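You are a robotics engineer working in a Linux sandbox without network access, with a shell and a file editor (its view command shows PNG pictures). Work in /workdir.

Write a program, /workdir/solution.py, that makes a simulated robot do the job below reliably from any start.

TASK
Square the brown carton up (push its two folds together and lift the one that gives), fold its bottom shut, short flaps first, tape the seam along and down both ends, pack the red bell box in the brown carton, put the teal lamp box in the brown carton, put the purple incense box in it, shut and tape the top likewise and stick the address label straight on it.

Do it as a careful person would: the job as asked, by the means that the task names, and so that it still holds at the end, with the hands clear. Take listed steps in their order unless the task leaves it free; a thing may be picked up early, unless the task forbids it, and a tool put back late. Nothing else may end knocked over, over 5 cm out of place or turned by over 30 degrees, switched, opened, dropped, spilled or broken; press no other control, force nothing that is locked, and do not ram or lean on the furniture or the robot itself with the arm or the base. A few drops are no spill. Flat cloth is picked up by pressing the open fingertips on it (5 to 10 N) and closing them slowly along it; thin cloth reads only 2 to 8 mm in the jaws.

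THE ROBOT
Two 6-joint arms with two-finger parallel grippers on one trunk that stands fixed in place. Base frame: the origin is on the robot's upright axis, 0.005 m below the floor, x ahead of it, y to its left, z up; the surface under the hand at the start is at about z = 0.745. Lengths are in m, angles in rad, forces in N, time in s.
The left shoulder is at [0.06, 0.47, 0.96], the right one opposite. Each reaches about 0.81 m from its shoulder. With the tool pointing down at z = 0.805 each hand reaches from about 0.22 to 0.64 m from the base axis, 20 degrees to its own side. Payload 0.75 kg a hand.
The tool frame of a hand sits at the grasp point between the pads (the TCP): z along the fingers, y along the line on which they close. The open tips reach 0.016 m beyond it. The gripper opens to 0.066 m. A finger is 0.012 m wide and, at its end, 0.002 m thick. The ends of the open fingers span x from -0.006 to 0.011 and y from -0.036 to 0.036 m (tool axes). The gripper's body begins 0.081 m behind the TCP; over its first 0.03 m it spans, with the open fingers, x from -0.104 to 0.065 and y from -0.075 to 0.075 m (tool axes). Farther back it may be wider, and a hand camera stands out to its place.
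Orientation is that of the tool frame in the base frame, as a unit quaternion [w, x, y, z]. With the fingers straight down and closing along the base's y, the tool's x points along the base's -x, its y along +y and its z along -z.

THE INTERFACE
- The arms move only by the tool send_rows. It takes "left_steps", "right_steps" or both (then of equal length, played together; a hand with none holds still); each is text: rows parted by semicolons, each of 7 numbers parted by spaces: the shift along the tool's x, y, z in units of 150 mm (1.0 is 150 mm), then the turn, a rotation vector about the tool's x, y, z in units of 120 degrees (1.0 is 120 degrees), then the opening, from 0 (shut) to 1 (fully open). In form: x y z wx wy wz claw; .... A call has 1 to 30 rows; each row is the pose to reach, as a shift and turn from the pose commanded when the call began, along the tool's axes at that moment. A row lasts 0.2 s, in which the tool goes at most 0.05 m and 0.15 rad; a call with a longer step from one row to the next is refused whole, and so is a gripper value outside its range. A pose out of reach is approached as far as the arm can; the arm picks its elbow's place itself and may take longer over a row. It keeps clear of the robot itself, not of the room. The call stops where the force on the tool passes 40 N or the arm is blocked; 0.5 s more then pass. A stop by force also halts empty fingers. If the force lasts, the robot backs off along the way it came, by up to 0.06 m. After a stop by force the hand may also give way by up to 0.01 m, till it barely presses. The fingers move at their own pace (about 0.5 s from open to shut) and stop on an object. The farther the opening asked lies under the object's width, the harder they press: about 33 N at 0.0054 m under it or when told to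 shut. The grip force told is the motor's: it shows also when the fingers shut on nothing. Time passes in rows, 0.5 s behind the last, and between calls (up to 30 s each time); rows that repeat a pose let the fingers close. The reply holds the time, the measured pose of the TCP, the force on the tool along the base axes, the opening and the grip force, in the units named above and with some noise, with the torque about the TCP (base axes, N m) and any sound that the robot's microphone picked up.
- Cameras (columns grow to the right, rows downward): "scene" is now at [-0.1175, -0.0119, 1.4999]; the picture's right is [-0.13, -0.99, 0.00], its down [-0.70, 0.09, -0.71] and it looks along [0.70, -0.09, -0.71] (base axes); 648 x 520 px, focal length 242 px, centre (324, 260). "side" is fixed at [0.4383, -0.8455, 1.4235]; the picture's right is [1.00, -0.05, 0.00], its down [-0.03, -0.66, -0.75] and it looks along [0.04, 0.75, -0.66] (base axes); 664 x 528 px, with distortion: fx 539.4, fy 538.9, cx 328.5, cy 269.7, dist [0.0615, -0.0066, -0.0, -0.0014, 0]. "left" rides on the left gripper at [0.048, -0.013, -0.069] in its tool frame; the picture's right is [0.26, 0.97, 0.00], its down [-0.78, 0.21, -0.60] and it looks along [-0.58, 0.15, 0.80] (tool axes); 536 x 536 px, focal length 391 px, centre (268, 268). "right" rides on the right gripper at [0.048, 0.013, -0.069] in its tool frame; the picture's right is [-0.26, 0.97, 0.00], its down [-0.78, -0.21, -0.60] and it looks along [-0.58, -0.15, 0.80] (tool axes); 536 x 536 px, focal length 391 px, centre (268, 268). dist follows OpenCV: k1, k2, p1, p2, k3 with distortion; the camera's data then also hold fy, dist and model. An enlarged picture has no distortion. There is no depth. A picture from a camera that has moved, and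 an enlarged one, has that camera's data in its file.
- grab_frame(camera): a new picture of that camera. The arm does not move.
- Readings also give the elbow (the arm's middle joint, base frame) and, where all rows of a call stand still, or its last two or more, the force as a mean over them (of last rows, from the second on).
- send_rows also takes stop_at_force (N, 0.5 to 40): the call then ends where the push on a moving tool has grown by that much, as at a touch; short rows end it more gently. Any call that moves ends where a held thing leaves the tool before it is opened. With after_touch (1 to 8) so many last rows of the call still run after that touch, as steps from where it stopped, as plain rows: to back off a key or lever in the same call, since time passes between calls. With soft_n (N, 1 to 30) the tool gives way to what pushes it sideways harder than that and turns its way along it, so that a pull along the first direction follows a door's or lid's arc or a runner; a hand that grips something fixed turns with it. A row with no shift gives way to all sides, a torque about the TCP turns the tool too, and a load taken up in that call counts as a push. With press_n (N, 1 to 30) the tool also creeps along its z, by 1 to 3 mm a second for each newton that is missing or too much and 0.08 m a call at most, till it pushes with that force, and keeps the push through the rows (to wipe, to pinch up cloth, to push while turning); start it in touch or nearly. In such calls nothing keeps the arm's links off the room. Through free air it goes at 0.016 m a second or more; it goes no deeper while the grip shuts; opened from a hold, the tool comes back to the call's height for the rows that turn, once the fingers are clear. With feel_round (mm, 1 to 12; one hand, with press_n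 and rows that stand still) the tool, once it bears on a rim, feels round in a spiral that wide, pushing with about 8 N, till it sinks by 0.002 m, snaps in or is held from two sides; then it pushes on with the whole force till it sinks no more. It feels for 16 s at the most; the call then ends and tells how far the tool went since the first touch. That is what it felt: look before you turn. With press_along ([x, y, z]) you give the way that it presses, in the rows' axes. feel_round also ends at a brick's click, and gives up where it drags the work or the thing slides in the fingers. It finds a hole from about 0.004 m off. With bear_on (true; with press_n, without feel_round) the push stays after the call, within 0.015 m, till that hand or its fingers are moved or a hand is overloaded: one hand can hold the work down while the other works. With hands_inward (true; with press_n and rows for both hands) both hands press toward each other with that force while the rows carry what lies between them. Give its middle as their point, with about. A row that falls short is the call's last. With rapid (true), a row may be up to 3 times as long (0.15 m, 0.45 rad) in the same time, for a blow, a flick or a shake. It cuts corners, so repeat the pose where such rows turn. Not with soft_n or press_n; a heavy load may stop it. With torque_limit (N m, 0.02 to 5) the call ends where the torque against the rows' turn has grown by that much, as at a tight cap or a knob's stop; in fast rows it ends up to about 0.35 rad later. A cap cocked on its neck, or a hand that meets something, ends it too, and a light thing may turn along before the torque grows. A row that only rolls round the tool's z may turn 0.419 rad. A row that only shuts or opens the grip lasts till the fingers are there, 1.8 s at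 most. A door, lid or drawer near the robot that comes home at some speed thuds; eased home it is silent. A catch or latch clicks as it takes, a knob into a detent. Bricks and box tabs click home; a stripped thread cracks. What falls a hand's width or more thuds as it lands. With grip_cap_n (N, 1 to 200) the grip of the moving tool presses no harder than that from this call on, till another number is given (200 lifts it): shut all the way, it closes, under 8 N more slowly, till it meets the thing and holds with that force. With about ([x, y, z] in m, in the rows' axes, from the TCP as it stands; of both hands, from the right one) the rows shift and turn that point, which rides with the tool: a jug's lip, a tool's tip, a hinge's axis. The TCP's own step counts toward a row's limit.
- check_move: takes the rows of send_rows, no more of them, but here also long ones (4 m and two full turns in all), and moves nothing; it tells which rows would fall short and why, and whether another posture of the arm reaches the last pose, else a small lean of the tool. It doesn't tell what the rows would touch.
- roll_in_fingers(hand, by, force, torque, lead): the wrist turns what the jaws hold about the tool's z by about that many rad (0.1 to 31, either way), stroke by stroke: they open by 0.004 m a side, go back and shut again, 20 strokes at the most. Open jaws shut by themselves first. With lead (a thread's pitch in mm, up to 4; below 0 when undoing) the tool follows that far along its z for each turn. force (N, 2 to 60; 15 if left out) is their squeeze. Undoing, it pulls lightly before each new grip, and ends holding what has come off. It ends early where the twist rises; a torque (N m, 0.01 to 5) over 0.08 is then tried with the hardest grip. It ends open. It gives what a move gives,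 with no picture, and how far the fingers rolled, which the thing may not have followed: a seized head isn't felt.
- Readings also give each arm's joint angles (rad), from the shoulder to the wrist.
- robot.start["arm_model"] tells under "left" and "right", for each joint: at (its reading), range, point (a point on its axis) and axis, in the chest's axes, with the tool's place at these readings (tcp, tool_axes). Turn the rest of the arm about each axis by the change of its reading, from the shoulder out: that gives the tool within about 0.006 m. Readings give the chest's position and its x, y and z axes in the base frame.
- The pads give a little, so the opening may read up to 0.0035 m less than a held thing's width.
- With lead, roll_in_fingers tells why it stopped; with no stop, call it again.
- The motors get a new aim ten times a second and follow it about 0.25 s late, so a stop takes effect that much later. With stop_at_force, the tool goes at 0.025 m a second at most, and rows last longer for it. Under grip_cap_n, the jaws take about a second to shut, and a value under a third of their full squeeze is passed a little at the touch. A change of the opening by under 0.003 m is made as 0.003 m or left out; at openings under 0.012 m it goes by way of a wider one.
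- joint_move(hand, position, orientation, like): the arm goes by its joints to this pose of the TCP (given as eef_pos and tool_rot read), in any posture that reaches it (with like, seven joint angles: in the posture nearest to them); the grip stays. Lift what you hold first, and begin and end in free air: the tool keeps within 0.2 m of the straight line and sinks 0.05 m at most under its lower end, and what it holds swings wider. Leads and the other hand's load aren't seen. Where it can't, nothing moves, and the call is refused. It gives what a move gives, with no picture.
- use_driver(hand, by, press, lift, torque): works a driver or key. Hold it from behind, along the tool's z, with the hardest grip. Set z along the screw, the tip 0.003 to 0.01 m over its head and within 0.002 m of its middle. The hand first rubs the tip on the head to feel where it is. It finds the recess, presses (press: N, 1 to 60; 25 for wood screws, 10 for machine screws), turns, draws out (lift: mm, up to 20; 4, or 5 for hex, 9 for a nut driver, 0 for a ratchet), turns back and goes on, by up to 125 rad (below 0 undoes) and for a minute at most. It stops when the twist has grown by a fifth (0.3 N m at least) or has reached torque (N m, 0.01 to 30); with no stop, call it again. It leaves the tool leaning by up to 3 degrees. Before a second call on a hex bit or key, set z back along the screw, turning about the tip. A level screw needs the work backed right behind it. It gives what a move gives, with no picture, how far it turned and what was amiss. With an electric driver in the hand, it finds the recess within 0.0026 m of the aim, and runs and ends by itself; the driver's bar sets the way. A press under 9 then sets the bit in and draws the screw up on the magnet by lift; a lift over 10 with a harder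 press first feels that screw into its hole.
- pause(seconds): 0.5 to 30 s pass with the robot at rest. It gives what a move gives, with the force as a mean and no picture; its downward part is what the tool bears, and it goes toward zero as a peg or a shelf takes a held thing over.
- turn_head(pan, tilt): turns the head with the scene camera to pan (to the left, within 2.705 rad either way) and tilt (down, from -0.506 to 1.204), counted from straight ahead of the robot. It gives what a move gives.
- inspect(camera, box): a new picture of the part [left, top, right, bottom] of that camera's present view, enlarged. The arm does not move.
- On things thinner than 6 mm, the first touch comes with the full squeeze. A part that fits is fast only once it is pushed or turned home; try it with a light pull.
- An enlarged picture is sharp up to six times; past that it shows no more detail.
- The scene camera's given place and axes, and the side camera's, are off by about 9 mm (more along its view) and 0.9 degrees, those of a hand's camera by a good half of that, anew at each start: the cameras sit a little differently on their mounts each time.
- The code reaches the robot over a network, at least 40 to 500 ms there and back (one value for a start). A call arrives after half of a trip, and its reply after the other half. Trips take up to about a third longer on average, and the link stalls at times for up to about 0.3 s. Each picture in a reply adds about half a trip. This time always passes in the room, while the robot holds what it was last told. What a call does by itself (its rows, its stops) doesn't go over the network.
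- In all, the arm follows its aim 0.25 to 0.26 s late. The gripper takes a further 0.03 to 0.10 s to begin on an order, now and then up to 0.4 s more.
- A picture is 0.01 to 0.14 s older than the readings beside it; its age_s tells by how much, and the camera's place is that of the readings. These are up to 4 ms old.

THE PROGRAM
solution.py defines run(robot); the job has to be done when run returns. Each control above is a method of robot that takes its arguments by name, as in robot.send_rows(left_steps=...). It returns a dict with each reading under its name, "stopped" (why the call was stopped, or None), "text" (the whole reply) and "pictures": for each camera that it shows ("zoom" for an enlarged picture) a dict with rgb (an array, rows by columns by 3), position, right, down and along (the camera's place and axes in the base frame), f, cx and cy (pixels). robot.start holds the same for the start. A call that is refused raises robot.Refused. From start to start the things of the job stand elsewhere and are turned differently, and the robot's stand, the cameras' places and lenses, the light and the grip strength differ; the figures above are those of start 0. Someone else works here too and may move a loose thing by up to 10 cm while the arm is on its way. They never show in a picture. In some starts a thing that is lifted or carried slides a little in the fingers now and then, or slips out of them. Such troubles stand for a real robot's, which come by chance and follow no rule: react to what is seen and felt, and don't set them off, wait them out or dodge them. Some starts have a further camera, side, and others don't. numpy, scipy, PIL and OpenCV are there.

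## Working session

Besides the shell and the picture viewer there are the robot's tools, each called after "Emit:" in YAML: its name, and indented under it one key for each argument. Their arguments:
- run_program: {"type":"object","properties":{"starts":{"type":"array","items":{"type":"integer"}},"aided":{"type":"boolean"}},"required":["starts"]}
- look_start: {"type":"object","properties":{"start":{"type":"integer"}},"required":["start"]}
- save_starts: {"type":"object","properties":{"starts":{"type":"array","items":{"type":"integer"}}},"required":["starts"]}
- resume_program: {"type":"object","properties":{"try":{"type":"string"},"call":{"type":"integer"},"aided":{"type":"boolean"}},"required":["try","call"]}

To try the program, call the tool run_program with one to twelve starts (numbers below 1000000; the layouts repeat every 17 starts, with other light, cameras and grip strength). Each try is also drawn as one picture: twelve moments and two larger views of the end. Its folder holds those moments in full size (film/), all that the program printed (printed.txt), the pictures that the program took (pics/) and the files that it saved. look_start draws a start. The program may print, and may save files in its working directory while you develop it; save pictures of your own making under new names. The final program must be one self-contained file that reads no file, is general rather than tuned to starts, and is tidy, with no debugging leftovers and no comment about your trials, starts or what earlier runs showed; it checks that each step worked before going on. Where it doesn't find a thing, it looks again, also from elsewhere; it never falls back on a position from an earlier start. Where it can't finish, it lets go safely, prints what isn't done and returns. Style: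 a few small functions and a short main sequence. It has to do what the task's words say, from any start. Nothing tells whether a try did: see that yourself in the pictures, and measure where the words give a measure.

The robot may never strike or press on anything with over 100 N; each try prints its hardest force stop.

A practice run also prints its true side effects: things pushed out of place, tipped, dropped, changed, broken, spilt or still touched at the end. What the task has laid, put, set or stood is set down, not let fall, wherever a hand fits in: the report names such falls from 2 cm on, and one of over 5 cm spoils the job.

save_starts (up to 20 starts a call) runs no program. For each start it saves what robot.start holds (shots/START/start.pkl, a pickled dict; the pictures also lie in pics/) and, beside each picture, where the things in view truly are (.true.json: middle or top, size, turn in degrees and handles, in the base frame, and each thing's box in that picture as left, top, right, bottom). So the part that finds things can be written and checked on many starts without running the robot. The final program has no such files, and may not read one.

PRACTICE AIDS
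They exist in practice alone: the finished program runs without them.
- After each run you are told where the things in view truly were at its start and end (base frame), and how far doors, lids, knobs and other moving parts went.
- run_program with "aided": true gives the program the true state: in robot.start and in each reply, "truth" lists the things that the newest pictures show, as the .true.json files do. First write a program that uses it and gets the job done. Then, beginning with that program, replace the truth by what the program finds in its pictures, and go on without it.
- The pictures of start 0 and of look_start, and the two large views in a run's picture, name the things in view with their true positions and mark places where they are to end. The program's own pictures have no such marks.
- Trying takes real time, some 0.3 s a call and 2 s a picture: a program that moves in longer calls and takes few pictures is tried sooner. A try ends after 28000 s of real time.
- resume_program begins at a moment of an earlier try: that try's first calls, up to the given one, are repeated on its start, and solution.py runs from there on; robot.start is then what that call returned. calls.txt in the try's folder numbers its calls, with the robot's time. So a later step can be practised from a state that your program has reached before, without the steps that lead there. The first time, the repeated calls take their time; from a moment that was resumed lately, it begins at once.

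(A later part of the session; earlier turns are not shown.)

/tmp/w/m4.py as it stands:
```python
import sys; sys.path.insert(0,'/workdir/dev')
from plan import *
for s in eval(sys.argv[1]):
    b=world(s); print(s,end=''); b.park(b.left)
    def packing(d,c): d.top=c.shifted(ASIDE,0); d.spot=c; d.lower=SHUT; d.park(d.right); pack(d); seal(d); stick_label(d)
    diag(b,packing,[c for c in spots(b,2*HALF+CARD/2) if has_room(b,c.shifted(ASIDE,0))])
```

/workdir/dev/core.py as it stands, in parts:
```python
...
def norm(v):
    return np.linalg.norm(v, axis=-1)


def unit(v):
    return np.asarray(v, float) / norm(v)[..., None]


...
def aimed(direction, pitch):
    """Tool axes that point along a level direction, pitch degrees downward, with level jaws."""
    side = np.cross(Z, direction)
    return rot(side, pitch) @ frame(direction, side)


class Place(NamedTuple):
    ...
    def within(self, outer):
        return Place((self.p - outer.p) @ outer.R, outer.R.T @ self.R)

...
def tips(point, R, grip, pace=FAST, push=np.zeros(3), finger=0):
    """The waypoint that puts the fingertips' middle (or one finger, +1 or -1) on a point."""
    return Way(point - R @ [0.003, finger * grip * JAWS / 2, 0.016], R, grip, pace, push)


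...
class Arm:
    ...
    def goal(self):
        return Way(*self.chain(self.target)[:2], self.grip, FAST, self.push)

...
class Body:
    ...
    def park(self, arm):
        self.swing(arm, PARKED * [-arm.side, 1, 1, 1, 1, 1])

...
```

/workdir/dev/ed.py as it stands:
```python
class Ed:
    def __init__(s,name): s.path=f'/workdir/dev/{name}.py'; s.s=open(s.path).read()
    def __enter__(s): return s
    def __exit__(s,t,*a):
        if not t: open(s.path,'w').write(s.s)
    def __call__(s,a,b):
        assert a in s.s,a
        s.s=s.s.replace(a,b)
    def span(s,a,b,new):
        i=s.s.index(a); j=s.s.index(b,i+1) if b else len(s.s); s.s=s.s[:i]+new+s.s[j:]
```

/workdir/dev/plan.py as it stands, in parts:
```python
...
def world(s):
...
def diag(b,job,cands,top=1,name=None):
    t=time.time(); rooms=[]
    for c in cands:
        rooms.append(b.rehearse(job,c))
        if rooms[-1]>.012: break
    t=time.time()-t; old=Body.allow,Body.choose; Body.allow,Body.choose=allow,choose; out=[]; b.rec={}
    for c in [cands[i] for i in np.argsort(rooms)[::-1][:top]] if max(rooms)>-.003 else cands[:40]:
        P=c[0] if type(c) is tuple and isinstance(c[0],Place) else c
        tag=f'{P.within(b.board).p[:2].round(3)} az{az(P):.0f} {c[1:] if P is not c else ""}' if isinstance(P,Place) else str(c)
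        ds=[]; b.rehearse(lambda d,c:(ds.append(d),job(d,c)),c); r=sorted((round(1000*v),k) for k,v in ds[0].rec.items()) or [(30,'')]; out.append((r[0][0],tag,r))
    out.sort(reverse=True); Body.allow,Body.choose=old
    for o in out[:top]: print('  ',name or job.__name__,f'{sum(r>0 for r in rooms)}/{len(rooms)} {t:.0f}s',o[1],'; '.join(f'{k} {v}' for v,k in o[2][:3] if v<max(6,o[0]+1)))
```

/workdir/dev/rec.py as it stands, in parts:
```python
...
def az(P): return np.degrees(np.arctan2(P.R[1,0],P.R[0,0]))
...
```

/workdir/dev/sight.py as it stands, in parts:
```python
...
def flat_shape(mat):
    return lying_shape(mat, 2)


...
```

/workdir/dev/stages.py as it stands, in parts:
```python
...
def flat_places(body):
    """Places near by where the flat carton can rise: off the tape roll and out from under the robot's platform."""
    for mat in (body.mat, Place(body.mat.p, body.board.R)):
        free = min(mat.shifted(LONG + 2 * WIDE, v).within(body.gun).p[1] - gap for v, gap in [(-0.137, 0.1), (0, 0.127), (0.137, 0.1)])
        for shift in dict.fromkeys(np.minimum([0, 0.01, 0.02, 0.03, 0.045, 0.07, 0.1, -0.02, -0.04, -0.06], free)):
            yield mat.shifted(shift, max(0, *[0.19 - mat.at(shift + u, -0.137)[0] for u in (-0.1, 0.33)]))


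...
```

```bash
cd /workdir && cat > /tmp/w/m5.py <<'E'
import sys; sys.path.insert(0,'/workdir/dev')
from plan import *
for s in eval(sys.argv[1]):
    b=world(s); b.work=flat_shape(b.mat); b.park(b.left); b.park(b.right); print(s,round(az(b.mat)),b.seen,[(p.within(b.mat).p[0]*1000).round() for p in flat_places(b)][:5],end=' ')
    diag(b,partial(push_open,force=15),list(itertools.product(flat_places(b), (0.1, 0.08, 0.06), (16, 23), (0, 15, -15))),name='')
E
sed -i 's/name or job.__name__/job.__name__ if name is None else name/' dev/plan.py; export OMP_NUM_THREADS=1; (python3 /tmp/w/m5.py "[5,6,7,8]" > /tmp/w/a.txt 2>&1 &  python3 /tmp/w/m5.py "[11,13,14,15]" > /tmp/w/b.txt 2>&1; wait); cat /tmp/w/a.txt /tmp/w/b.txt | sed 's/  */ /g; s/np.float64//g' | cut -c1-250
```

```text
5 -79 False [(0.0), (10.0), (20.0), (30.0), (30.0)] 0/270 7s [ 0.275 -0.013] az-86 (0.08, 16, 0) slide_flat:97l feeder 0
6 -94 False [(0.0), (10.0), (20.0), (28.0), (-20.0)] 0/252 5s [ 0.262 -0.041] az-97 (0.08, 16, 15) slide_flat:97l feeder -5; lead:125l feeder -2; push_open:131l feeder 5
7 -80 False [(0.0), (10.0), (20.0), (28.0), (-20.0)] 0/252 6s [ 0.266 -0.067] az-81 (0.1, 16, 0) slide_flat:97l feeder 0; lead:125l feeder 4
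8 -86 True [(0.0), (10.0), (20.0), (25.0), (-20.0)] 20/252 6s [ 0.274 -0.023] az-86 (0.1, 16, 15) slide_flat:97l q1 5
11 -114 True [(-0.0), (10.0), (20.0), (22.0), (-20.0)] 0/234 0s [0.257 0.014] az-114 (0.1, 23, 15) slide_flat:97l far -45; slide_flat:97l q1 -19; slide_flat:96l far -13
13 -91 False [(0.0), (10.0), (20.0), (28.0), (-20.0)] 2/252 2s [ 0.266 -0.003] az-91 (0.1, 16, 15) lead:125l feeder 3
14 -102 False [(0.0), (10.0), (20.0), (28.0), (-20.0)] 4/252 2s [ 0.265 -0.023] az-102 (0.1, 16, 15) lead:125l feeder 3
15 -88 False [(0.0), (10.0), (20.0), (28.0), (-20.0)] 4/252 1s [ 0.265 -0.02 ] az-88 (0.1, 16, 15) lead:125l q1 1; lead:125l feeder 3; push_open:131l q1 4
```

```bash
cd /workdir && python3 - <<'E'
import sys; sys.path.insert(0,'dev')
from ed import Ed
with Ed('stages') as e:
    e.span('    """Both hands press their open','    for _ in range(3):\n        if norm(goal.p','''    """Both hands press their fingertips on the flat carton and slide it to a goal."""
    def pressing(mat, height, force, pull=0):
        return [tips(mat.at(u, 0, top + height), R, 0.2, SLOW, pull * unit(goal.at(u, 0) - body.mat.at(u, 0, 0.003)) - force * Z)
                for u, top, R in [(-0.07, 0.006, aimed(rot(Z, -65) @ X, 58)), (0.19, 0.011, aimed(-goal.u, 85))]]

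''')
E
export OMP_NUM_THREADS=1; (python3 /tmp/w/m5.py "[5,6,7,8,12,16]" > /tmp/w/a.txt 2>&1 &  python3 /tmp/w/m5.py "[11,0,9,10,2]" > /tmp/w/b.txt 2>&1; wait); cat /tmp/w/a.txt /tmp/w/b.txt | sed 's/  */ /g; s/np.float64//g' | cut -c1-250;  (python3 /tmp/w/m4.py "range(0,9)" > /tmp/w/a.txt 2>&1 &  python3 /tmp/w/m4.py "range(9,17)" > /tmp/w/b.txt 2>&1; wait); cat /tmp/w/a.txt /tmp/w/b.txt | sed 's/  */ /g' | cut -c1-220
```

```text
5 -79 False [(0.0), (10.0), (20.0), (30.0), (30.0)] 28/270 7s [ 0.267 -0.01 ] az-79 (0.1, 16, 0) push_open:130r roll 9
6 -94 False [(0.0), (10.0), (20.0), (28.0), (-20.0)] 18/252 5s [ 0.27 -0.04] az-94 (0.1, 16, 15) push_open:130r roll 7
7 -80 False [(0.0), (10.0), (20.0), (28.0), (-20.0)] 25/252 6s [ 0.274 -0.067] az-81 (0.1, 23, 0) lead:124l feeder 7; push_open:130l feeder 7; push_open:130r roll 7
8 -86 True [(0.0), (10.0), (20.0), (25.0), (-20.0)] 4/20 1s [ 0.274 -0.023] az-86 (0.1, 16, 15) lead:124l feeder 12
12 -91 False [(0.0), (10.0), (20.0), (30.0), (31.0)] 6/17 1s [ 0.307 -0.03 ] az-91 (0.06, 23, 15) lead:124l q1 13; push_open:130l q1 13
16 -94 True [(-0.0), (10.0), (20.0), (30.0), (45.0)] 10/20 1s [ 0.281 -0.041] az-94 (0.1, 16, 15) lead:124l q1 13
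11 -114 True [(-0.0), (10.0), (20.0), (22.0), (-20.0)] 8/234 5s [ 0.269 -0.02 ] az-104 (0.1, 16, 15) push_open:130r roll 6
0 -82 False [(0.0), (10.0), (20.0), (28.0), (-20.0)] 7/19 1s [ 0.275 -0.02 ] az-82 (0.1, 16, 0) lead:124l feeder 13
9 -97 False [(0.0), (10.0), (20.0), (29.0), (-20.0)] 1/1 0s [ 0.27 -0.074] az-97 (0.1, 16, 0) lead:124l board 13; lead:124l feeder 13
10 -69 False [(0.0), (10.0), (20.0), (26.0), (-20.0)] 1/1 0s [ 0.278 -0.054] az-69 (0.1, 16, 0) push_open:130r roll 20
2 -85 False [(0.0), (10.0), (20.0), (29.0), (-20.0)] 50/252 7s [ 0.276 -0.021] az-81 (0.1, 16, 15) slide_flat:96l q1 11
0 packing 32/60 42s [ 0.32 -0.065] az-68 roll:417r table 10
1 packing 16/51 36s [ 0.32 -0.04] az-72 roll:417r table 10
2 packing 10/60 31s [ 0.32 -0.09] az-68 roll:417r table 10
3 packing 19/51 36s [ 0.32 -0.04] az-72 roll:417r table 10
4 packing 29/57 32s [ 0.32 -0.065] az-68 roll:417r table 10
5 packing 16/38 24s [ 0.295 -0.065] az-60 fold_flaps:329l feeder 9
6 packing 11/35 26s [ 0.27 -0.065] az-64 roll:417r table 10
7 packing 12/44 24s [ 0.295 -0.09 ] az-60 fold_flaps:329l feeder 10; roll:417r arm 10; roll:417r table 10
8 packing 27/57 36s [ 0.32 -0.065] az-68 roll:417r table 10
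9 packing 7/45 26s [ 0.32 -0.065] az-72 pass_on:547l q1 7
10 packing 35/57 35s [ 0.32 -0.04] az-68 roll:417r table 10
11 packing 16/36 23s [ 0.295 -0.01 ] az-68 hover:375r q5 4; lift:365r q5 4; lift:367r q5 4
12 packing 19/48 42s [ 0.295 -0.04 ] az-68 roll:417r arm 8
13 packing 20/54 35s [ 0.295 -0.04 ] az-68 peel_label:603l platform 4
14 packing 19/45 30s [ 0.32 -0.065] az-64 roll:417r table 10
15 packing 8/57 51s [ 0.295 -0.09 ] az-64 roll:417r platform 10; roll:417r table 10
16 packing 12/37 28s [ 0.295 -0.04 ] az-64 peel_label:603l far 9; roll:417r platform 9
```

Emit:
run_program:
  starts: [35,37,45,41,42,43,44]
  aided: true

```text
start 35: the program ran to its end; ended at 1560 s after 525 calls; force stops 2, the hardest at 40 N; side effects: none; picture: runs/097_start35/film.png
truly, at the start (base frame, m): brown carton middle [0.416, -0.099, 0.736], turned -95.0 degrees; red bell box middle [0.521, 0.23, 0.784], turned -94.0 degrees; brown carton inside top [0.371, -0.095, 0.823], turned -95.0 degrees; teal lamp box middle [0.514, 0.131, 0.776], turned -94.0 degrees; purple incense box middle [0.603, 0.175, 0.764], turned -94.0 degrees; address label middle [0.378, 0.19, 0.821], turned -94.0 degrees; brown carton left bottom flap middle [0.329, -0.057, 0.743], turned to 0.0 degrees (shut 90.0, open 0.0); brown carton front bottom flap middle [0.322, -0.091, 0.736], turned to 0.0 degrees (shut 90.0, open 0.0); brown carton left wall middle [0.418, -0.064, 0.743], turned to 2.0 degrees (shut 90.0, open 0.0); label feeder middle [0.404, 0.189, 0.784], turned -94.0 degrees; brown carton back bottom flap middle [0.309, -0.261, 0.746], turned to 0.0 degrees (shut 90.0, open 0.0); brown carton left top flap middle [0.508, -0.071, 0.743], turned to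 0.0 degrees (shut 90.0, open 0.0); brown carton back wall middle [0.402, -0.268, 0.746], turned to 178.0 degrees (shut 90.0, open 0.0); brown carton front top flap middle [0.509, -0.106, 0.736], turned to 0.0 degrees (shut 90.0, open 0.0); order board middle [0.473, 0.184, 0.74], turned -94.0 degrees; brown carton back top flap middle [0.496, -0.276, 0.746], turned to 0.0 degrees (shut 90.0, open 0.0)
truly, at the end (base frame, m): brown carton middle [0.49, -0.1, 0.786], turned -71.0 degrees; red bell box middle [0.447, -0.06, 0.779], turned -71.0 degrees; brown carton inside top [0.407, -0.128, 0.742], turned -71.0 degrees; teal lamp box middle [0.465, -0.115, 0.768], turned -161.0 degrees; purple incense box middle [0.366, -0.112, 0.759], turned -71.0 degrees; address label middle [0.366, -0.134, 0.839], turned -161.0 degrees; brown carton right top flap middle [0.432, -0.205, 0.833], turned to 90.0 degrees (shut 90.0, open 0.0); brown carton right wall middle [0.447, -0.246, 0.786], turned to 88.1 degrees (shut 90.0, open 0.0); brown carton back top flap middle [0.368, -0.147, 0.837], turned to 90.2 degrees (shut 90.0, open 0.0); label feeder middle [0.404, 0.189, 0.784], turned -94.0 degrees; brown carton front top flap middle [0.449, -0.114, 0.837], turned to 90.2 degrees (shut 90.0, open 0.0); tape gun board middle [0.434, -0.506, 0.74], turned -87.0 degrees
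truly, parts that move: brown carton left bottom flap turns from 90 (shut) to 0 (open) degrees: 0 at the start, 0 to 105 on the way, 89.7 at the end; brown carton front bottom flap turns from 90 (shut) to 0 (open) degrees: 0 at the start, -0.2 to 90.3 on the way, 90 at the end; brown carton left wall turns from 90 (shut) to 0 (open) degrees: 2 at the start, 2 to 135 on the way, 88.1 at the end; brown carton back bottom flap turns from 90 (shut) to 0 (open) degrees: 0 at the start, -7.6 to 90.3 on the way, 90 at the end; brown carton left top flap turns from 90 (shut) to 0 (open) degrees: 0 at the start, 0 to 100.5 on the way, 89.9 at the end; brown carton back wall turns from 90 (shut) to 0 (open) degrees: 178 at the start, 45 to 178 on the way, 91.9 at the end; brown carton front top flap turns from 90 (shut) to 0 (open) degrees: 0 at the start, -0.9 to 90.3 on the way, 90.2 at the end; brown carton back top flap turns from 90 (shut) to 0 (open) degrees: 0 at the start, -0.7 to 90.3 on the way, 90.2 at the end

start 37: the program ran to its end; ended at 813 s after 237 calls; force stops 0; side effects: order gun is still touched; carton front bottom is still touched; carton back bottom is still touched; picture: runs/097_start37/film.png
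truly, at the start (base frame, m): brown carton middle [0.44, -0.085, 0.735], turned -83.0 degrees; red bell box middle [0.528, 0.228, 0.783], turned -94.0 degrees; brown carton inside top [0.395, -0.09, 0.822], turned -83.0 degrees; teal lamp box middle [0.521, 0.128, 0.775], turned -94.0 degrees; purple incense box middle [0.609, 0.172, 0.763], turned -94.0 degrees; address label middle [0.384, 0.188, 0.82], turned -94.0 degrees; brown carton left bottom flap middle [0.346, -0.061, 0.742], turned to 0.0 degrees (shut 90.0, open 0.0); brown carton front bottom flap middle [0.346, -0.096, 0.735], turned to 0.0 degrees (shut 90.0, open 0.0); brown carton left wall middle [0.435, -0.05, 0.742], turned to 2.0 degrees (shut 90.0, open 0.0); brown carton back bottom flap middle [0.368, -0.265, 0.745], turned to 0.0 degrees (shut 90.0, open 0.0); label feeder middle [0.41, 0.186, 0.783], turned -94.0 degrees; brown carton left top flap middle [0.524, -0.038, 0.742], turned to 0.0 degrees (shut 90.0, open 0.0); brown carton back wall middle [0.461, -0.253, 0.745], turned to 178.0 degrees (shut 90.0, open 0.0); brown carton front top flap middle [0.533, -0.073, 0.735], turned to 0.0 degrees (shut 90.0, open 0.0); order board middle [0.479, 0.181, 0.739], turned -94.0 degrees
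truly, at the end (base frame, m): brown carton middle [0.386, -0.15, 0.868], turned -72.0 degrees; red bell box middle [0.528, 0.228, 0.783], turned -94.0 degrees; brown carton inside top [0.469, -0.123, 0.912], turned -72.0 degrees; teal lamp box middle [0.521, 0.128, 0.775], turned -94.0 degrees; purple incense box middle [0.609, 0.172, 0.763], turned -94.0 degrees; address label middle [0.384, 0.188, 0.82], turned -94.0 degrees; brown carton left bottom flap middle [0.444, -0.051, 0.915], turned to 88.9 degrees (shut 90.0, open 0.0); brown carton front bottom flap middle [0.419, -0.139, 0.945], turned to 53.0 degrees (shut 90.0, open 0.0); red tape gun middle [0.497, -0.384, 1.094], turned 20.0 degrees; brown carton left wall middle [0.431, -0.01, 0.867], turned to 88.1 degrees (shut 90.0, open 0.0); brown carton back bottom flap middle [0.513, -0.114, 0.924], turned to 80.7 degrees (shut 90.0, open 0.0); brown carton back wall middle [0.552, -0.102, 0.866], turned to 91.9 degrees (shut 90.0, open 0.0); brown carton left top flap middle [0.43, -0.01, 0.777], turned to -0.2 degrees (shut 90.0, open 0.0); brown carton front top flap middle [0.377, -0.153, 0.775], turned to -10.2 degrees (shut 90.0, open 0.0); brown carton back top flap middle [0.538, -0.106, 0.774], turned to 17.8 degrees (shut 90.0, open 0.0); label feeder middle [0.41, 0.186, 0.783], turned -94.0 degrees
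truly, parts that move: brown carton left bottom flap turns from 90 (shut) to 0 (open) degrees: 0 at the start, 0 to 108.5 on the way, 88.9 at the end; brown carton front bottom flap turns from 90 (shut) to 0 (open) degrees: 0 at the start, -1.2 to 58 on the way, 53 at the end; brown carton left wall turns from 90 (shut) to 0 (open) degrees: 2 at the start, 2 to 135 on the way, 88.1 at the end; brown carton back bottom flap turns from 90 (shut) to 0 (open) degrees: 0 at the start, -0.3 to 82.6 on the way, 80.7 at the end; brown carton left top flap turns from 90 (shut) to 0 (open) degrees: 0 at the start, -0.2 to 0 on the way, -0.2 at the end; brown carton back wall turns from 90 (shut) to 0 (open) degrees: 178 at the start, 45 to 178 on the way, 91.9 at the end; brown carton front top flap turns from 90 (shut) to 0 (open) degrees: 0 at the start, -13.1 to 1.4 on the way, -10.2 at the end; brown carton back top flap turns from 90 (shut) to 0 (open) degrees: 0 at the start, 0 to 17.8 on the way, 17.8 at the end

start 45: the program ran to its end; ended at 824 s after 256 calls; force stops 0; side effects: order gun is still touched; carton front bottom is still touched; picture: runs/097_start45/film.png
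truly, at the start (base frame, m): brown carton middle [0.415, -0.123, 0.747], turned -114.0 degrees; red bell box middle [0.55, 0.154, 0.795], turned -104.0 degrees; brown carton inside top [0.374, -0.105, 0.834], turned -114.0 degrees; teal lamp box middle [0.526, 0.057, 0.788], turned -104.0 degrees; purple incense box middle [0.62, 0.085, 0.776], turned -104.0 degrees; address label middle [0.402, 0.139, 0.833], turned -104.0 degrees; red tape gun middle [0.333, -0.532, 0.787], turned -15.0 degrees; tape gun board middle [0.351, -0.54, 0.752], turned -103.0 degrees; brown carton right top flap middle [0.414, -0.347, 0.75], turned to -0.0 degrees (shut 90.0, open 0.0); brown carton back top flap middle [0.432, -0.316, 0.757], turned to 0.0 degrees (shut 90.0, open 0.0); brown carton back wall middle [0.346, -0.278, 0.757], turned to 178.0 degrees (shut 90.0, open 0.0); brown carton back bottom flap middle [0.26, -0.24, 0.757], turned to 0.0 degrees (shut 90.0, open 0.0); brown carton front top flap middle [0.5, -0.161, 0.747], turned to 0.0 degrees (shut 90.0, open 0.0)
truly, at the end (base frame, m): brown carton middle [0.376, -0.126, 0.882], turned -84.0 degrees; red bell box middle [0.55, 0.154, 0.795], turned -104.0 degrees; brown carton inside top [0.463, -0.116, 0.924], turned -84.0 degrees; teal lamp box middle [0.526, 0.057, 0.788], turned -104.0 degrees; purple incense box middle [0.621, 0.085, 0.776], turned -104.0 degrees; address label middle [0.402, 0.139, 0.833], turned -104.0 degrees; brown carton left bottom flap middle [0.454, -0.042, 0.927], turned to 88.8 degrees (shut 90.0, open 0.0); brown carton front bottom flap middle [0.409, -0.122, 0.96], turned to 48.0 degrees (shut 90.0, open 0.0); red tape gun middle [0.492, -0.382, 1.082], turned 19.0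 degrees; brown carton left wall middle [0.45, 0.001, 0.88], turned to 87.7 degrees (shut 90.0, open 0.0); brown carton back bottom flap middle [0.516, -0.117, 0.955], turned to 53.3 degrees (shut 90.0, open 0.0); brown carton right bottom flap middle [0.473, -0.198, 0.926], turned to 90.8 degrees (shut 90.0, open 0.0); brown carton back wall middle [0.549, -0.114, 0.878], turned to 92.3 degrees (shut 90.0, open 0.0); brown carton left top flap middle [0.448, -0.001, 0.79], turned to 2.7 degrees (shut 90.0, open 0.0); brown carton front top flap middle [0.37, -0.126, 0.788], turned to -5.5 degrees (shut 90.0, open 0.0); brown carton back top flap middle [0.534, -0.116, 0.787], turned to 17.6 degrees (shut 90.0, open 0.0)
truly, parts that move: brown carton right top flap turns from 90 (shut) to 0 (open) degrees: -0 at the start, -0 to -0 on the way, -0 at the end; brown carton back top flap turns from 90 (shut) to 0 (open) degrees: 0 at the start, -0.1 to 17.8 on the way, 17.6 at the end; brown carton back wall turns from 90 (shut) to 0 (open) degrees: 178 at the start, 45 to 178 on the way, 92.3 at the end; brown carton back bottom flap turns from 90 (shut) to 0 (open) degrees: 0 at the start, -1.1 to 90.3 on the way, 53.3 at the end; brown carton front top flap turns from 90 (shut) to 0 (open) degrees: 0 at the start, -11.4 to 1.3 on the way, -5.5 at the end; brown carton left wall turns from 90 (shut) to 0 (open) degrees: 2 at the start, 2 to 135 on the way, 87.7 at the end; brown carton left bottom flap turns from 90 (shut) to 0 (open) degrees: 0 at the start, 0 to 107.4 on the way, 88.8 at the end; brown carton front bottom flap turns from 90 (shut) to 0 (open) degrees: 0 at the start, -0.7 to 74.1 on the way, 48 at the end

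start 41: the program ran to its end; ended at 934 s after 296 calls; force stops 8, the hardest at 50 N; side effects: carton is still touched; carton back is still touched; picture: runs/097_start41/film.png
truly, at the start (base frame, m): brown carton middle [0.397, -0.072, 0.734], turned -80.0 degrees; red bell box middle [0.46, 0.238, 0.782], turned -81.0 degrees; brown carton inside top [0.353, -0.08, 0.821], turned -80.0 degrees; teal lamp box middle [0.476, 0.139, 0.774], turned -81.0 degrees; purple incense box middle [0.552, 0.202, 0.762], turned -81.0 degrees; address label middle [0.33, 0.166, 0.819], turned -81.0 degrees; brown carton left bottom flap middle [0.302, -0.054, 0.741], turned to 0.0 degrees (shut 90.0, open 0.0); brown carton front bottom flap middle [0.305, -0.089, 0.734], turned to 0.0 degrees (shut 90.0, open 0.0); brown carton left wall middle [0.391, -0.038, 0.741], turned to 2.0 degrees (shut 90.0, open 0.0); label feeder middle [0.355, 0.17, 0.782], turned -81.0 degrees; brown carton back bottom flap middle [0.336, -0.256, 0.744], turned to 0.0 degrees (shut 90.0, open 0.0); brown carton back wall middle [0.428, -0.239, 0.744], turned to 178.0 degrees (shut 90.0, open 0.0); brown carton left top flap middle [0.479, -0.021, 0.741], turned to 0.0 degrees (shut 90.0, open 0.0); brown carton front top flap middle [0.49, -0.055, 0.734], turned to 0.0 degrees (shut 90.0, open 0.0); brown carton right bottom flap middle [0.346, -0.29, 0.737], turned to -0.0 degrees (shut 90.0, open 0.0); brown carton right wall middle [0.435, -0.274, 0.737], turned to 2.0 degrees (shut 90.0, open 0.0)
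truly, at the end (base frame, m): brown carton middle [0.196, -0.076, 0.844], turned -109.0 degrees; red bell box middle [0.46, 0.238, 0.782], turned -81.0 degrees; brown carton inside top [0.233, -0.079, 0.934], turned -109.0 degrees; teal lamp box middle [0.476, 0.139, 0.774], turned -81.0 degrees; purple incense box middle [0.552, 0.202, 0.762], turned -81.0 degrees; address label middle [0.33, 0.166, 0.819], turned -81.0 degrees; brown carton back wall middle [0.322, -0.11, 0.959], turned to 90.9 degrees (shut 90.0, open 0.0); brown carton back top flap middle [0.379, -0.138, 0.889], turned to -0.1 degrees (shut 90.0, open 0.0); brown carton back bottom flap middle [0.26, -0.087, 0.968], turned to 90.2 degrees (shut 90.0, open 0.0); brown carton right wall middle [0.219, -0.207, 0.914], turned to 89.1 degrees (shut 90.0, open 0.0); brown carton right bottom flap middle [0.206, -0.153, 0.945], turned to 89.9 degrees (shut 90.0, open 0.0); brown carton right top flap middle [0.273, -0.234, 0.847], turned to -0.0 degrees (shut 90.0, open 0.0); label feeder middle [0.355, 0.17, 0.782], turned -81.0 degrees; brown carton left wall middle [0.299, 0.021, 0.889], turned to 89.1 degrees (shut 90.0, open 0.0); brown carton left bottom flap middle [0.257, -0.005, 0.928], turned to 89.9 degrees (shut 90.0, open 0.0); brown carton front bottom flap middle [0.197, -0.069, 0.91], turned to 90.2 degrees (shut 90.0, open 0.0)
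truly, parts that move: brown carton left bottom flap turns from 90 (shut) to 0 (open) degrees: 0 at the start, 0 to 105 on the way, 89.9 at the end; brown carton front bottom flap turns from 90 (shut) to 0 (open) degrees: 0 at the start, -0.9 to 90.3 on the way, 90.2 at the end; brown carton left wall turns from 90 (shut) to 0 (open) degrees: 2 at the start, 2 to 135 on the way, 89.1 at the end; brown carton back bottom flap turns from 90 (shut) to 0 (open) degrees: 0 at the start, -1.8 to 90.3 on the way, 90.2 at the end; brown carton back wall turns from 90 (shut) to 0 (open) degrees: 178 at the start, 45 to 178 on the way, 90.9 at the end; brown carton left top flap turns from 90 (shut) to 0 (open) degrees: 0 at the start, 0 to 0 on the way, 0 at the end; brown carton front top flap turns from 90 (shut) to 0 (open) degrees: 0 at the start, 0 to 1.2 on the way, 0.8 at the end; brown carton right bottom flap turns from 90 (shut) to 0 (open) degrees: -0 at the start, -0 to 151.8 on the way, 89.9 at the end

start 42: the program ran to its end; ended at 1448 s after 435 calls; force stops 4, the hardest at 48 N; side effects: boxed lamp on the floor; boxed bell was dropped, not set down; picture: runs/097_start42/film.png
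truly, at the start (base frame, m): brown carton middle [0.443, -0.138, 0.732], turned -86.0 degrees; red bell box middle [0.488, 0.18, 0.78], turned -86.0 degrees; brown carton inside top [0.399, -0.141, 0.819], turned -86.0 degrees; teal lamp box middle [0.494, 0.08, 0.772], turned -86.0 degrees; purple incense box middle [0.576, 0.136, 0.76], turned -86.0 degrees; address label middle [0.351, 0.121, 0.818], turned -86.0 degrees; label feeder middle [0.377, 0.123, 0.78], turned -86.0 degrees; order board middle [0.446, 0.127, 0.736], turned -86.0 degrees; brown carton back bottom flap middle [0.361, -0.314, 0.742], turned to 0.0 degrees (shut 90.0, open 0.0); brown carton front bottom flap middle [0.35, -0.144, 0.732], turned to 0.0 degrees (shut 90.0, open 0.0); brown carton left bottom flap middle [0.351, -0.109, 0.739], turned to 0.0 degrees (shut 90.0, open 0.0); brown carton back wall middle [0.454, -0.308, 0.742], turned to 178.0 degrees (shut 90.0, open 0.0); brown carton right bottom flap middle [0.367, -0.349, 0.735], turned to -0.0 degrees (shut 90.0, open 0.0); brown carton left wall middle [0.441, -0.103, 0.739], turned to 2.0 degrees (shut 90.0, open 0.0); brown carton right wall middle [0.457, -0.343, 0.735], turned to 2.0 degrees (shut 90.0, open 0.0); brown carton back top flap middle [0.548, -0.302, 0.742], turned to 0.0 degrees (shut 90.0, open 0.0)
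truly, at the end (base frame, m): brown carton middle [0.722, -0.171, 0.783], turned -144.0 degrees; red bell box middle [0.341, -0.236, 0.755], turned 125.0 degrees; brown carton inside top [0.671, -0.101, 0.738], turned -144.0 degrees; teal lamp box middle [-0.23, -0.313, 0.02], turned 24.0 degrees; purple incense box middle [0.413, -0.344, 0.748], turned -88.0 degrees; address label middle [0.351, 0.121, 0.818], turned -86.0 degrees; brown carton right top flap middle [0.57, -0.175, 0.873], turned to 0.0 degrees (shut 90.0, open 0.0); brown carton right wall middle [0.57, -0.175, 0.783], turned to 87.9 degrees (shut 90.0, open 0.0); tape gun board middle [0.496, -0.585, 0.736], turned -80.0 degrees; brown carton right bottom flap middle [0.604, -0.148, 0.736], turned to 89.7 degrees (shut 90.0, open 0.0); red tape gun middle [0.657, -0.58, 0.772], turned 8.0 degrees; brown carton front top flap middle [0.723, -0.172, 0.877], turned to -0.8 degrees (shut 90.0, open 0.0); brown carton front bottom flap middle [0.697, -0.136, 0.732], turned to 89.9 degrees (shut 90.0, open 0.0); brown carton back bottom flap middle [0.64, -0.069, 0.732], turned to 89.9 degrees (shut 90.0, open 0.0); brown carton back top flap middle [0.615, -0.035, 0.877], turned to -0.1 degrees (shut 90.0, open 0.0); brown carton back wall middle [0.615, -0.035, 0.783], turned to 92.1 degrees (shut 90.0, open 0.0)
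truly, parts that move: brown carton back bottom flap turns from 90 (shut) to 0 (open) degrees: 0 at the start, -2.1 to 90.3 on the way, 89.9 at the end; brown carton front bottom flap turns from 90 (shut) to 0 (open) degrees: 0 at the start, -0.6 to 90.3 on the way, 89.9 at the end; brown carton left bottom flap turns from 90 (shut) to 0 (open) degrees: 0 at the start, 0 to 104.8 on the way, 89.7 at the end; brown carton back wall turns from 90 (shut) to 0 (open) degrees: 178 at the start, 45 to 178 on the way, 92.1 at the end; brown carton right bottom flap turns from 90 (shut) to 0 (open) degrees: -0 at the start, -0 to 147.8 on the way, 89.7 at the end; brown carton left wall turns from 90 (shut) to 0 (open) degrees: 2 at the start, 2 to 135 on the way, 87.9 at the end; brown carton right wall turns from 90 (shut) to 0 (open) degrees: 2 at the start, 2 to 135 on the way, 87.9 at the end; brown carton back top flap turns from 90 (shut) to 0 (open) degrees: 0 at the start, -1.3 to 1.8 on the way, -0.1 at the end

start 43: the program ran to its end; ended at 1701 s after 544 calls; force stops 4, the hardest at 40 N; side effects: none; picture: runs/097_start43/film.png
truly, at the start (base frame, m): brown carton middle [0.419, -0.1, 0.745], turned -97.0 degrees; red bell box middle [0.601, 0.188, 0.793], turned -102.0 degrees; brown carton inside top [0.375, -0.094, 0.832], turned -97.0 degrees; teal lamp box middle [0.58, 0.09, 0.785], turned -102.0 degrees; purple incense box middle [0.674, 0.121, 0.773], turned -102.0 degrees; address label middle [0.454, 0.169, 0.831], turned -102.0 degrees; brown carton left bottom flap middle [0.334, -0.053, 0.752], turned to 0.0 degrees (shut 90.0, open 0.0); brown carton front bottom flap middle [0.326, -0.088, 0.745],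 turned to 0.0 degrees (shut 90.0, open 0.0); brown carton left wall middle [0.424, -0.065, 0.752], turned to 2.0 degrees (shut 90.0, open 0.0); brown carton back bottom flap middle [0.304, -0.256, 0.755], turned to 0.0 degrees (shut 90.0, open 0.0); brown carton back wall middle [0.397, -0.268, 0.755], turned to 178.0 degrees (shut 90.0, open 0.0); brown carton left top flap middle [0.513, -0.076, 0.752], turned to 0.0 degrees (shut 90.0, open 0.0); brown carton front top flap middle [0.512, -0.112, 0.745], turned to 0.0 degrees (shut 90.0, open 0.0); brown carton back top flap middle [0.49, -0.28, 0.755], turned to 0.0 degrees (shut 90.0, open 0.0); label feeder middle [0.479, 0.163, 0.793], turned -102.0 degrees; order board middle [0.547, 0.149, 0.749], turned -102.0 degrees
truly, at the end (base frame, m): brown carton middle [0.495, -0.116, 0.796], turned -71.0 degrees; red bell box middle [0.452, -0.076, 0.788], turned -70.0 degrees; brown carton inside top [0.413, -0.144, 0.751], turned -71.0 degrees; teal lamp box middle [0.468, -0.131, 0.777], turned -161.0 degrees; purple incense box middle [0.373, -0.131, 0.768], turned -70.0 degrees; address label middle [0.372, -0.155, 0.848], turned -160.0 degrees; brown carton right top flap middle [0.439, -0.222, 0.841], turned to 91.5 degrees (shut 90.0, open 0.0); brown carton right wall middle [0.454, -0.262, 0.796], turned to 87.8 degrees (shut 90.0, open 0.0); brown carton back top flap middle [0.374, -0.164, 0.846], turned to 90.2 degrees (shut 90.0, open 0.0); brown carton front top flap middle [0.455, -0.13, 0.846], turned to 90.2 degrees (shut 90.0, open 0.0); label feeder middle [0.479, 0.163, 0.793], turned -102.0 degrees; brown carton back wall middle [0.333, -0.178, 0.796], turned to 92.2 degrees (shut 90.0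, open 0.0); red tape gun middle [0.351, -0.602, 0.784], turned 4.0 degrees
truly, parts that move: brown carton left bottom flap turns from 90 (shut) to 0 (open) degrees: 0 at the start, 0 to 107.2 on the way, 89.7 at the end; brown carton front bottom flap turns from 90 (shut) to 0 (open) degrees: 0 at the start, -0.7 to 90.3 on the way, 90 at the end; brown carton left wall turns from 90 (shut) to 0 (open) degrees: 2 at the start, 2 to 135 on the way, 87.8 at the end; brown carton back bottom flap turns from 90 (shut) to 0 (open) degrees: 0 at the start, -8.8 to 90.3 on the way, 90 at the end; brown carton back wall turns from 90 (shut) to 0 (open) degrees: 178 at the start, 45 to 178 on the way, 92.2 at the end; brown carton left top flap turns from 90 (shut) to 0 (open) degrees: 0 at the start, -0.1 to 100.5 on the way, 89.9 at the end; brown carton front top flap turns from 90 (shut) to 0 (open) degrees: 0 at the start, -0.8 to 90.3 on the way, 90.2 at the end; brown carton back top flap turns from 90 (shut) to 0 (open) degrees: 0 at the start, -0.6 to 90.3 on the way, 90.2 at the end

start 44: the program ran to its end; ended at 1603 s after 522 calls; force stops 0; side effects: none; picture: runs/097_start44/film.png
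truly, at the start (base frame, m): brown carton middle [0.395, -0.15, 0.739], turned -69.0 degrees; red bell box middle [0.482, 0.181, 0.786], turned -88.0 degrees; brown carton inside top [0.354, -0.166, 0.825], turned -69.0 degrees; teal lamp box middle [0.485, 0.081, 0.779], turned -88.0 degrees; purple incense box middle [0.568, 0.134, 0.767], turned -88.0 degrees; address label middle [0.343, 0.127, 0.824], turned -88.0 degrees; label feeder middle [0.369, 0.128, 0.786], turned -88.0 degrees; order board middle [0.438, 0.13, 0.743], turned -88.0 degrees; brown carton left wall middle [0.382, -0.117, 0.746], turned to 2.0 degrees (shut 90.0, open 0.0); brown carton left bottom flap middle [0.299, -0.15, 0.746], turned to 0.0 degrees (shut 90.0, open 0.0); brown carton front bottom flap middle [0.308, -0.184, 0.739], turned to 0.0 degrees (shut 90.0, open 0.0); brown carton back wall middle [0.457, -0.308, 0.748], turned to 178.0 degrees (shut 90.0, open 0.0); brown carton back bottom flap middle [0.369, -0.342, 0.748], turned to 0.0 degrees (shut 90.0, open 0.0); brown carton left top flap middle [0.466, -0.085, 0.746], turned to 0.0 degrees (shut 90.0, open 0.0); brown carton front top flap middle [0.483, -0.116, 0.739], turned to 0.0 degrees (shut 90.0, open 0.0); brown carton back top flap middle [0.544, -0.274, 0.748], turned to 0.0 degrees (shut 90.0, open 0.0)
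truly, at the end (base frame, m): brown carton middle [0.461, -0.156, 0.789], turned -70.0 degrees; red bell box middle [0.417, -0.116, 0.781], turned -70.0 degrees; brown carton inside top [0.379, -0.185, 0.745], turned -70.0 degrees; teal lamp box middle [0.437, -0.172, 0.77], turned -160.0 degrees; purple incense box middle [0.336, -0.17, 0.762], turned -73.0 degrees; address label middle [0.335, -0.191, 0.842], turned -160.0 degrees; brown carton right top flap middle [0.406, -0.262, 0.836], turned to 90.5 degrees (shut 90.0, open 0.0); brown carton right wall middle [0.421, -0.302, 0.789], turned to 88.5 degrees (shut 90.0, open 0.0); brown carton front top flap middle [0.42, -0.171, 0.84], turned to 90.2 degrees (shut 90.0, open 0.0); brown carton back top flap middle [0.34, -0.204, 0.84], turned to 90.2 degrees (shut 90.0, open 0.0); red tape gun middle [0.437, -0.554, 0.778], turned 13.0 degrees; brown carton left top flap middle [0.354, -0.113, 0.836], turned to 89.9 degrees (shut 90.0, open 0.0); brown carton back wall middle [0.299, -0.219, 0.789], turned to 91.5 degrees (shut 90.0, open 0.0); tape gun board middle [0.466, -0.542, 0.743], turned -78.0 degrees
truly, parts that move: brown carton left wall turns from 90 (shut) to 0 (open) degrees: 2 at the start, 2 to 135 on the way, 88.5 at the end; brown carton left bottom flap turns from 90 (shut) to 0 (open) degrees: 0 at the start, 0 to 106.1 on the way, 89.7 at the end; brown carton front bottom flap turns from 90 (shut) to 0 (open) degrees: 0 at the start, -1.5 to 90.3 on the way, 90 at the end; brown carton back wall turns from 90 (shut) to 0 (open) degrees: 178 at the start, 45 to 178 on the way, 91.5 at the end; brown carton back bottom flap turns from 90 (shut) to 0 (open) degrees: 0 at the start, -3.1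 to 90.3 on the way, 90 at the end; brown carton left top flap turns from 90 (shut) to 0 (open) degrees: 0 at the start, 0 to 100.5 on the way, 89.9 at the end; brown carton front top flap turns from 90 (shut) to 0 (open) degrees: 0 at the start, -1.1 to 90.3 on the way, 90.2 at the end; brown carton back top flap turns from 90 (shut) to 0 (open) degrees: 0 at the start, -0.3 to 90.3 on the way, 90.2 at the end
```

```bash
cd /workdir; ./odd.sh 097 | grep -v "^\[1[0-5]\] " | cut -c1-230
```

```text
## 097_start35
[258] standing [0.33, 0.26, 0.59, 0.28] moved[-16 11] -22 87.9 err[1 1 0] -0 90
[275] lying [0.88] moved[0 -2] -0 92.0 err[1 -6] -1 180
[483] roll:417: stopped in row 6 (right hand): 40 N
[485] roll:417: stopped (right hand): 40 N stopped (right hand): 40 N
[489] lower_gun:487: right hand out of reach: row 23 (row 23: the arm can't take that pose from this posture; short by 0.005 m and
[490] lower_gun:487: right hand out of reach: row 1 (row 1: the arm can't take that pose from this posture; short by 0.016 m and 0
[490] REFUSED joint_move it found no way there; nothing moved
[495] tape gun [0.53, 0.38, 0.41, 0.38] moved[110 -66] 1 err[-323 -422] -31
[510] dab_label:611: right hand out of reach: row 1 (row 1: the arm can't take that pose from this posture; short by 0.017 m and 0
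[521] dab_label:617: right hand out of reach: row 3 (row 3: joint 6 at its end (1 is at the shoulder); short by 0.006 m and 0.035 
0:6 1:87 2:112 3:144 4:189 5:210 6:249 7:259 8:288 9:378 10:421 11:445 12:488 13:498 end:524
## 097_start37
[118] lying [0.72, 0.42] moved[89 1] 1 88.8 err[-2 13] 0 0 lw=93
[196] standing [0.54, 0.29, 0.55, 0.29] moved[8 23] -4 88.8 err[0 0 0] -0 90 bbf=81 btf=8 fbf=56 ftf=-2 lw=88
[236] standing [0.48, 0.31, 0.56, 0.33] moved[8 31] 1 88.1 err[-1 0 2] 0 90 bbf=81 btf=11 fbf=51 ftf=-13 lw=88
FAILED Failed('the flaps do not lie flat') check:288 < hold_shut:314 < lay_tape:476 [0.386, -0.15, 0.868] y-72.0 t91 bbf=81 btf=18 fbf=53 ftf=-10 lw=88
0:6 1:94 2:119 3:150 4:197 5:218
## 097_start41
[143] standing [0.86] moved[16 -3] -0 74.9 err[0 0 0] 0 90
[233] tape gun in the hand [0.56, 0.64] moved[2 5] -3 err[1 0 3] -1
chose tape_left_end [0, -0.07, 35, 38] room 1 cpu 0
TIGHT roll:417 right far -7
TIGHT roll:417 right far -5
[263] roll:417: stopped in row 5 (right hand): 40 N
[265] roll:417: stopped (right hand): 40 N stopped (right hand): 40 N
[266] roll:417: stopped in row 7 (right hand): 40 N
[268] roll:417: stopped (right hand): 40 N stopped (right hand): 40 N
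[271] roll:417: stopped (right hand): 40 N stopped (right hand): 40 N
[275] REFUSED joint_move it found no way there; nothing moved
[279] tape gun [0.9] moved[-7 -46] -0 err[2 0] 0
[281] standing [0.35, 0.3, 0.48, 0.36] moved[-100 20] -30 89.7 err[127 229 0] -4 90
chose turn_by (array([0.28, -0.04]), 0, 'az', -81) room -1 cpu 0
[290] tip_over:242: stopped in row 28 (right hand): 50 N
[293] tip_over:242: stopped in row 5 (right hand): 47 N
FAILED Failed('a hand was stopped on its way') check:288 < recover:474 < send:466 < swing:389 < enter:377 < enter_both:381 < tip_over:242 < turn_by:257 < best:320 < turn_upright:262 [0.196, -0.076, 0.844] y-109
0:6 1:90 2:129 3:162 4:209 5:230 6:273 7:282
## 097_start42
[256] roll:417: stopped in row 8 (right hand): 40 N
[258] roll:417: stopped (right hand): 40 N stopped (right hand): 40 N
[262] lower_gun:487: right hand out of reach: row 24 (row 24: the arm can't take that pose from this posture; short by 0.006 m and
[263] REFUSED joint_move it found no way there; nothing moved
[268] tape gun [0.4, 0.35, 0.48, 0.39] moved[115 -17] 7 err[-79 1] 8
[275] tip_over:242: left hand out of reach: row 16 (row 16: the arm can't take that pose from this posture; short by 0.015 m and 0
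[278] tip_over:242: right hand out of reach: row 9 (row 9: joint 4 at its end (1 is at the shoulder); short by 0.002 m and 0.07 ra
[352] pick:537: stopped in row 1 (right hand): 48 N
[355] pick:537: stopped in row 2 (right hand): 44 N
[363] find_standing:23: heard: thud, thud, thud
[367] find_standing:23: heard: thud, thud
[376] standing [0.35, 0.3, 0.42, 0.35, 0.38, 0.39, 0.47, 0.44] moved[55 -28] -19 89.2 err[-147 -233 1] -12 90
[411] standing [0.4, 0.39, 0.42, 0.44, 0.49, 0.45] moved[85 -92] 2 91.2 err[-278 -283 1] -31 90
[434] NOT FOUND standing [0.38, 0.37, 0.42, 0.38, 0.44, 0.39, 0.44, 0.38]
FAILED Failed('the standing is not to be seen') find:303 < find_standing:23 < push_home:576 < pack:586 [0.722, -0.171, 0.783] y-144.0 t90
0:6 1:87 2:120 3:153 4:198 5:219 6:261 7:270 8:299
## 097_start43
[260] roll:417: stopped in row 6 (right hand): 40 N
[262] roll:417: stopped (right hand): 40 N stopped (right hand): 40 N
[263] roll:417: stopped in row 10 (right hand): 40 N
[265] roll:417: stopped (right hand): 40 N stopped (right hand): 40 N
[269] REFUSED joint_move it found no way there; nothing moved
[273] tape gun [0.79, 0.49] moved[-4 -44] 3 err[5 -2] 1
[275] standing [0.35, 0.32, 0.58, 0.36] moved[44 -53] -14 88.5 err[2 -1 1] -0 90
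[284] tip_over:242: right hand out of reach: row 6 (row 6: joint 4 at its end (1 is at the shoulder); short by 0.005 m and 0.07 ra
[371] pick:533: stopped in row 1 (left hand): the held thing left the tool
[452] tape gun [0.83, 0.51] moved[-3 -43] 3 err[5 -2] 1
[455] tape gun [0.79, 0.81] moved[0 0] 0 err[5 -2] 1
[474] tape gun in the hand [0.74, 0.63] moved[4 -1] 0 err[5 -1 -1] -1
0:6 1:91 2:124 3:157 4:206 5:227 6:267 7:276 8:305 9:402 10:447 11:471 12:508 13:517 end:543
## 097_start44
[139] standing [0.78, 0.33] moved[18 -28] 2 69.3 err[-2 0 1] 0 90
[228] tape gun in the hand [0.47, 0.27, 0.62, 0.27] moved[7 -15] 10 err[-1 -1 0] -2
[283] lying [0.85] moved[1 -8] 2 91.5 err[1 -5] -0 180
0:6 1:92 2:125 3:158 4:203 5:224 6:258 7:267 8:296 9:383 10:427 11:451 12:486 13:495 end:522
## 097_start45
[139] standing [0.83, 0.51] moved[21 -1] 1 81.6 err[-2 0 3] 1 90
[201] standing [0.65, 0.31] moved[6 23] -5 88.5 err[-1 0 3] -0 90 bbf=82 btf=5 fbf=63 lw=88
[241] standing [0.54, 0.34, 0.59, 0.36] moved[5 24] -1 88.2 err[-3 -1 4] 1 90 bbf=84 btf=14 fbf=66 ftf=-11 lw=88
[253] tape gun in the hand [0.81, 0.52] moved[7 3] -4 err[-6 1 4] -2
[255] standing [0.61, 0.34, 0.61, 0.33] moved[-1 30] -4 89.3 err[-3 -1 3] 0 91 bbf=53 btf=15 fbf=46 ftf=-4 ltf=2 lw=88
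FAILED Failed('the flaps do not lie flat') check:288 < hold_shut:314 < lay_tape:476 [0.376, -0.126, 0.882] y-84.0 t91 bbf=53 btf=18 fbf=48 ftf=-6 ltf=3 lw=88
0:6 1:92 2:125 3:157 4:202 5:223
```

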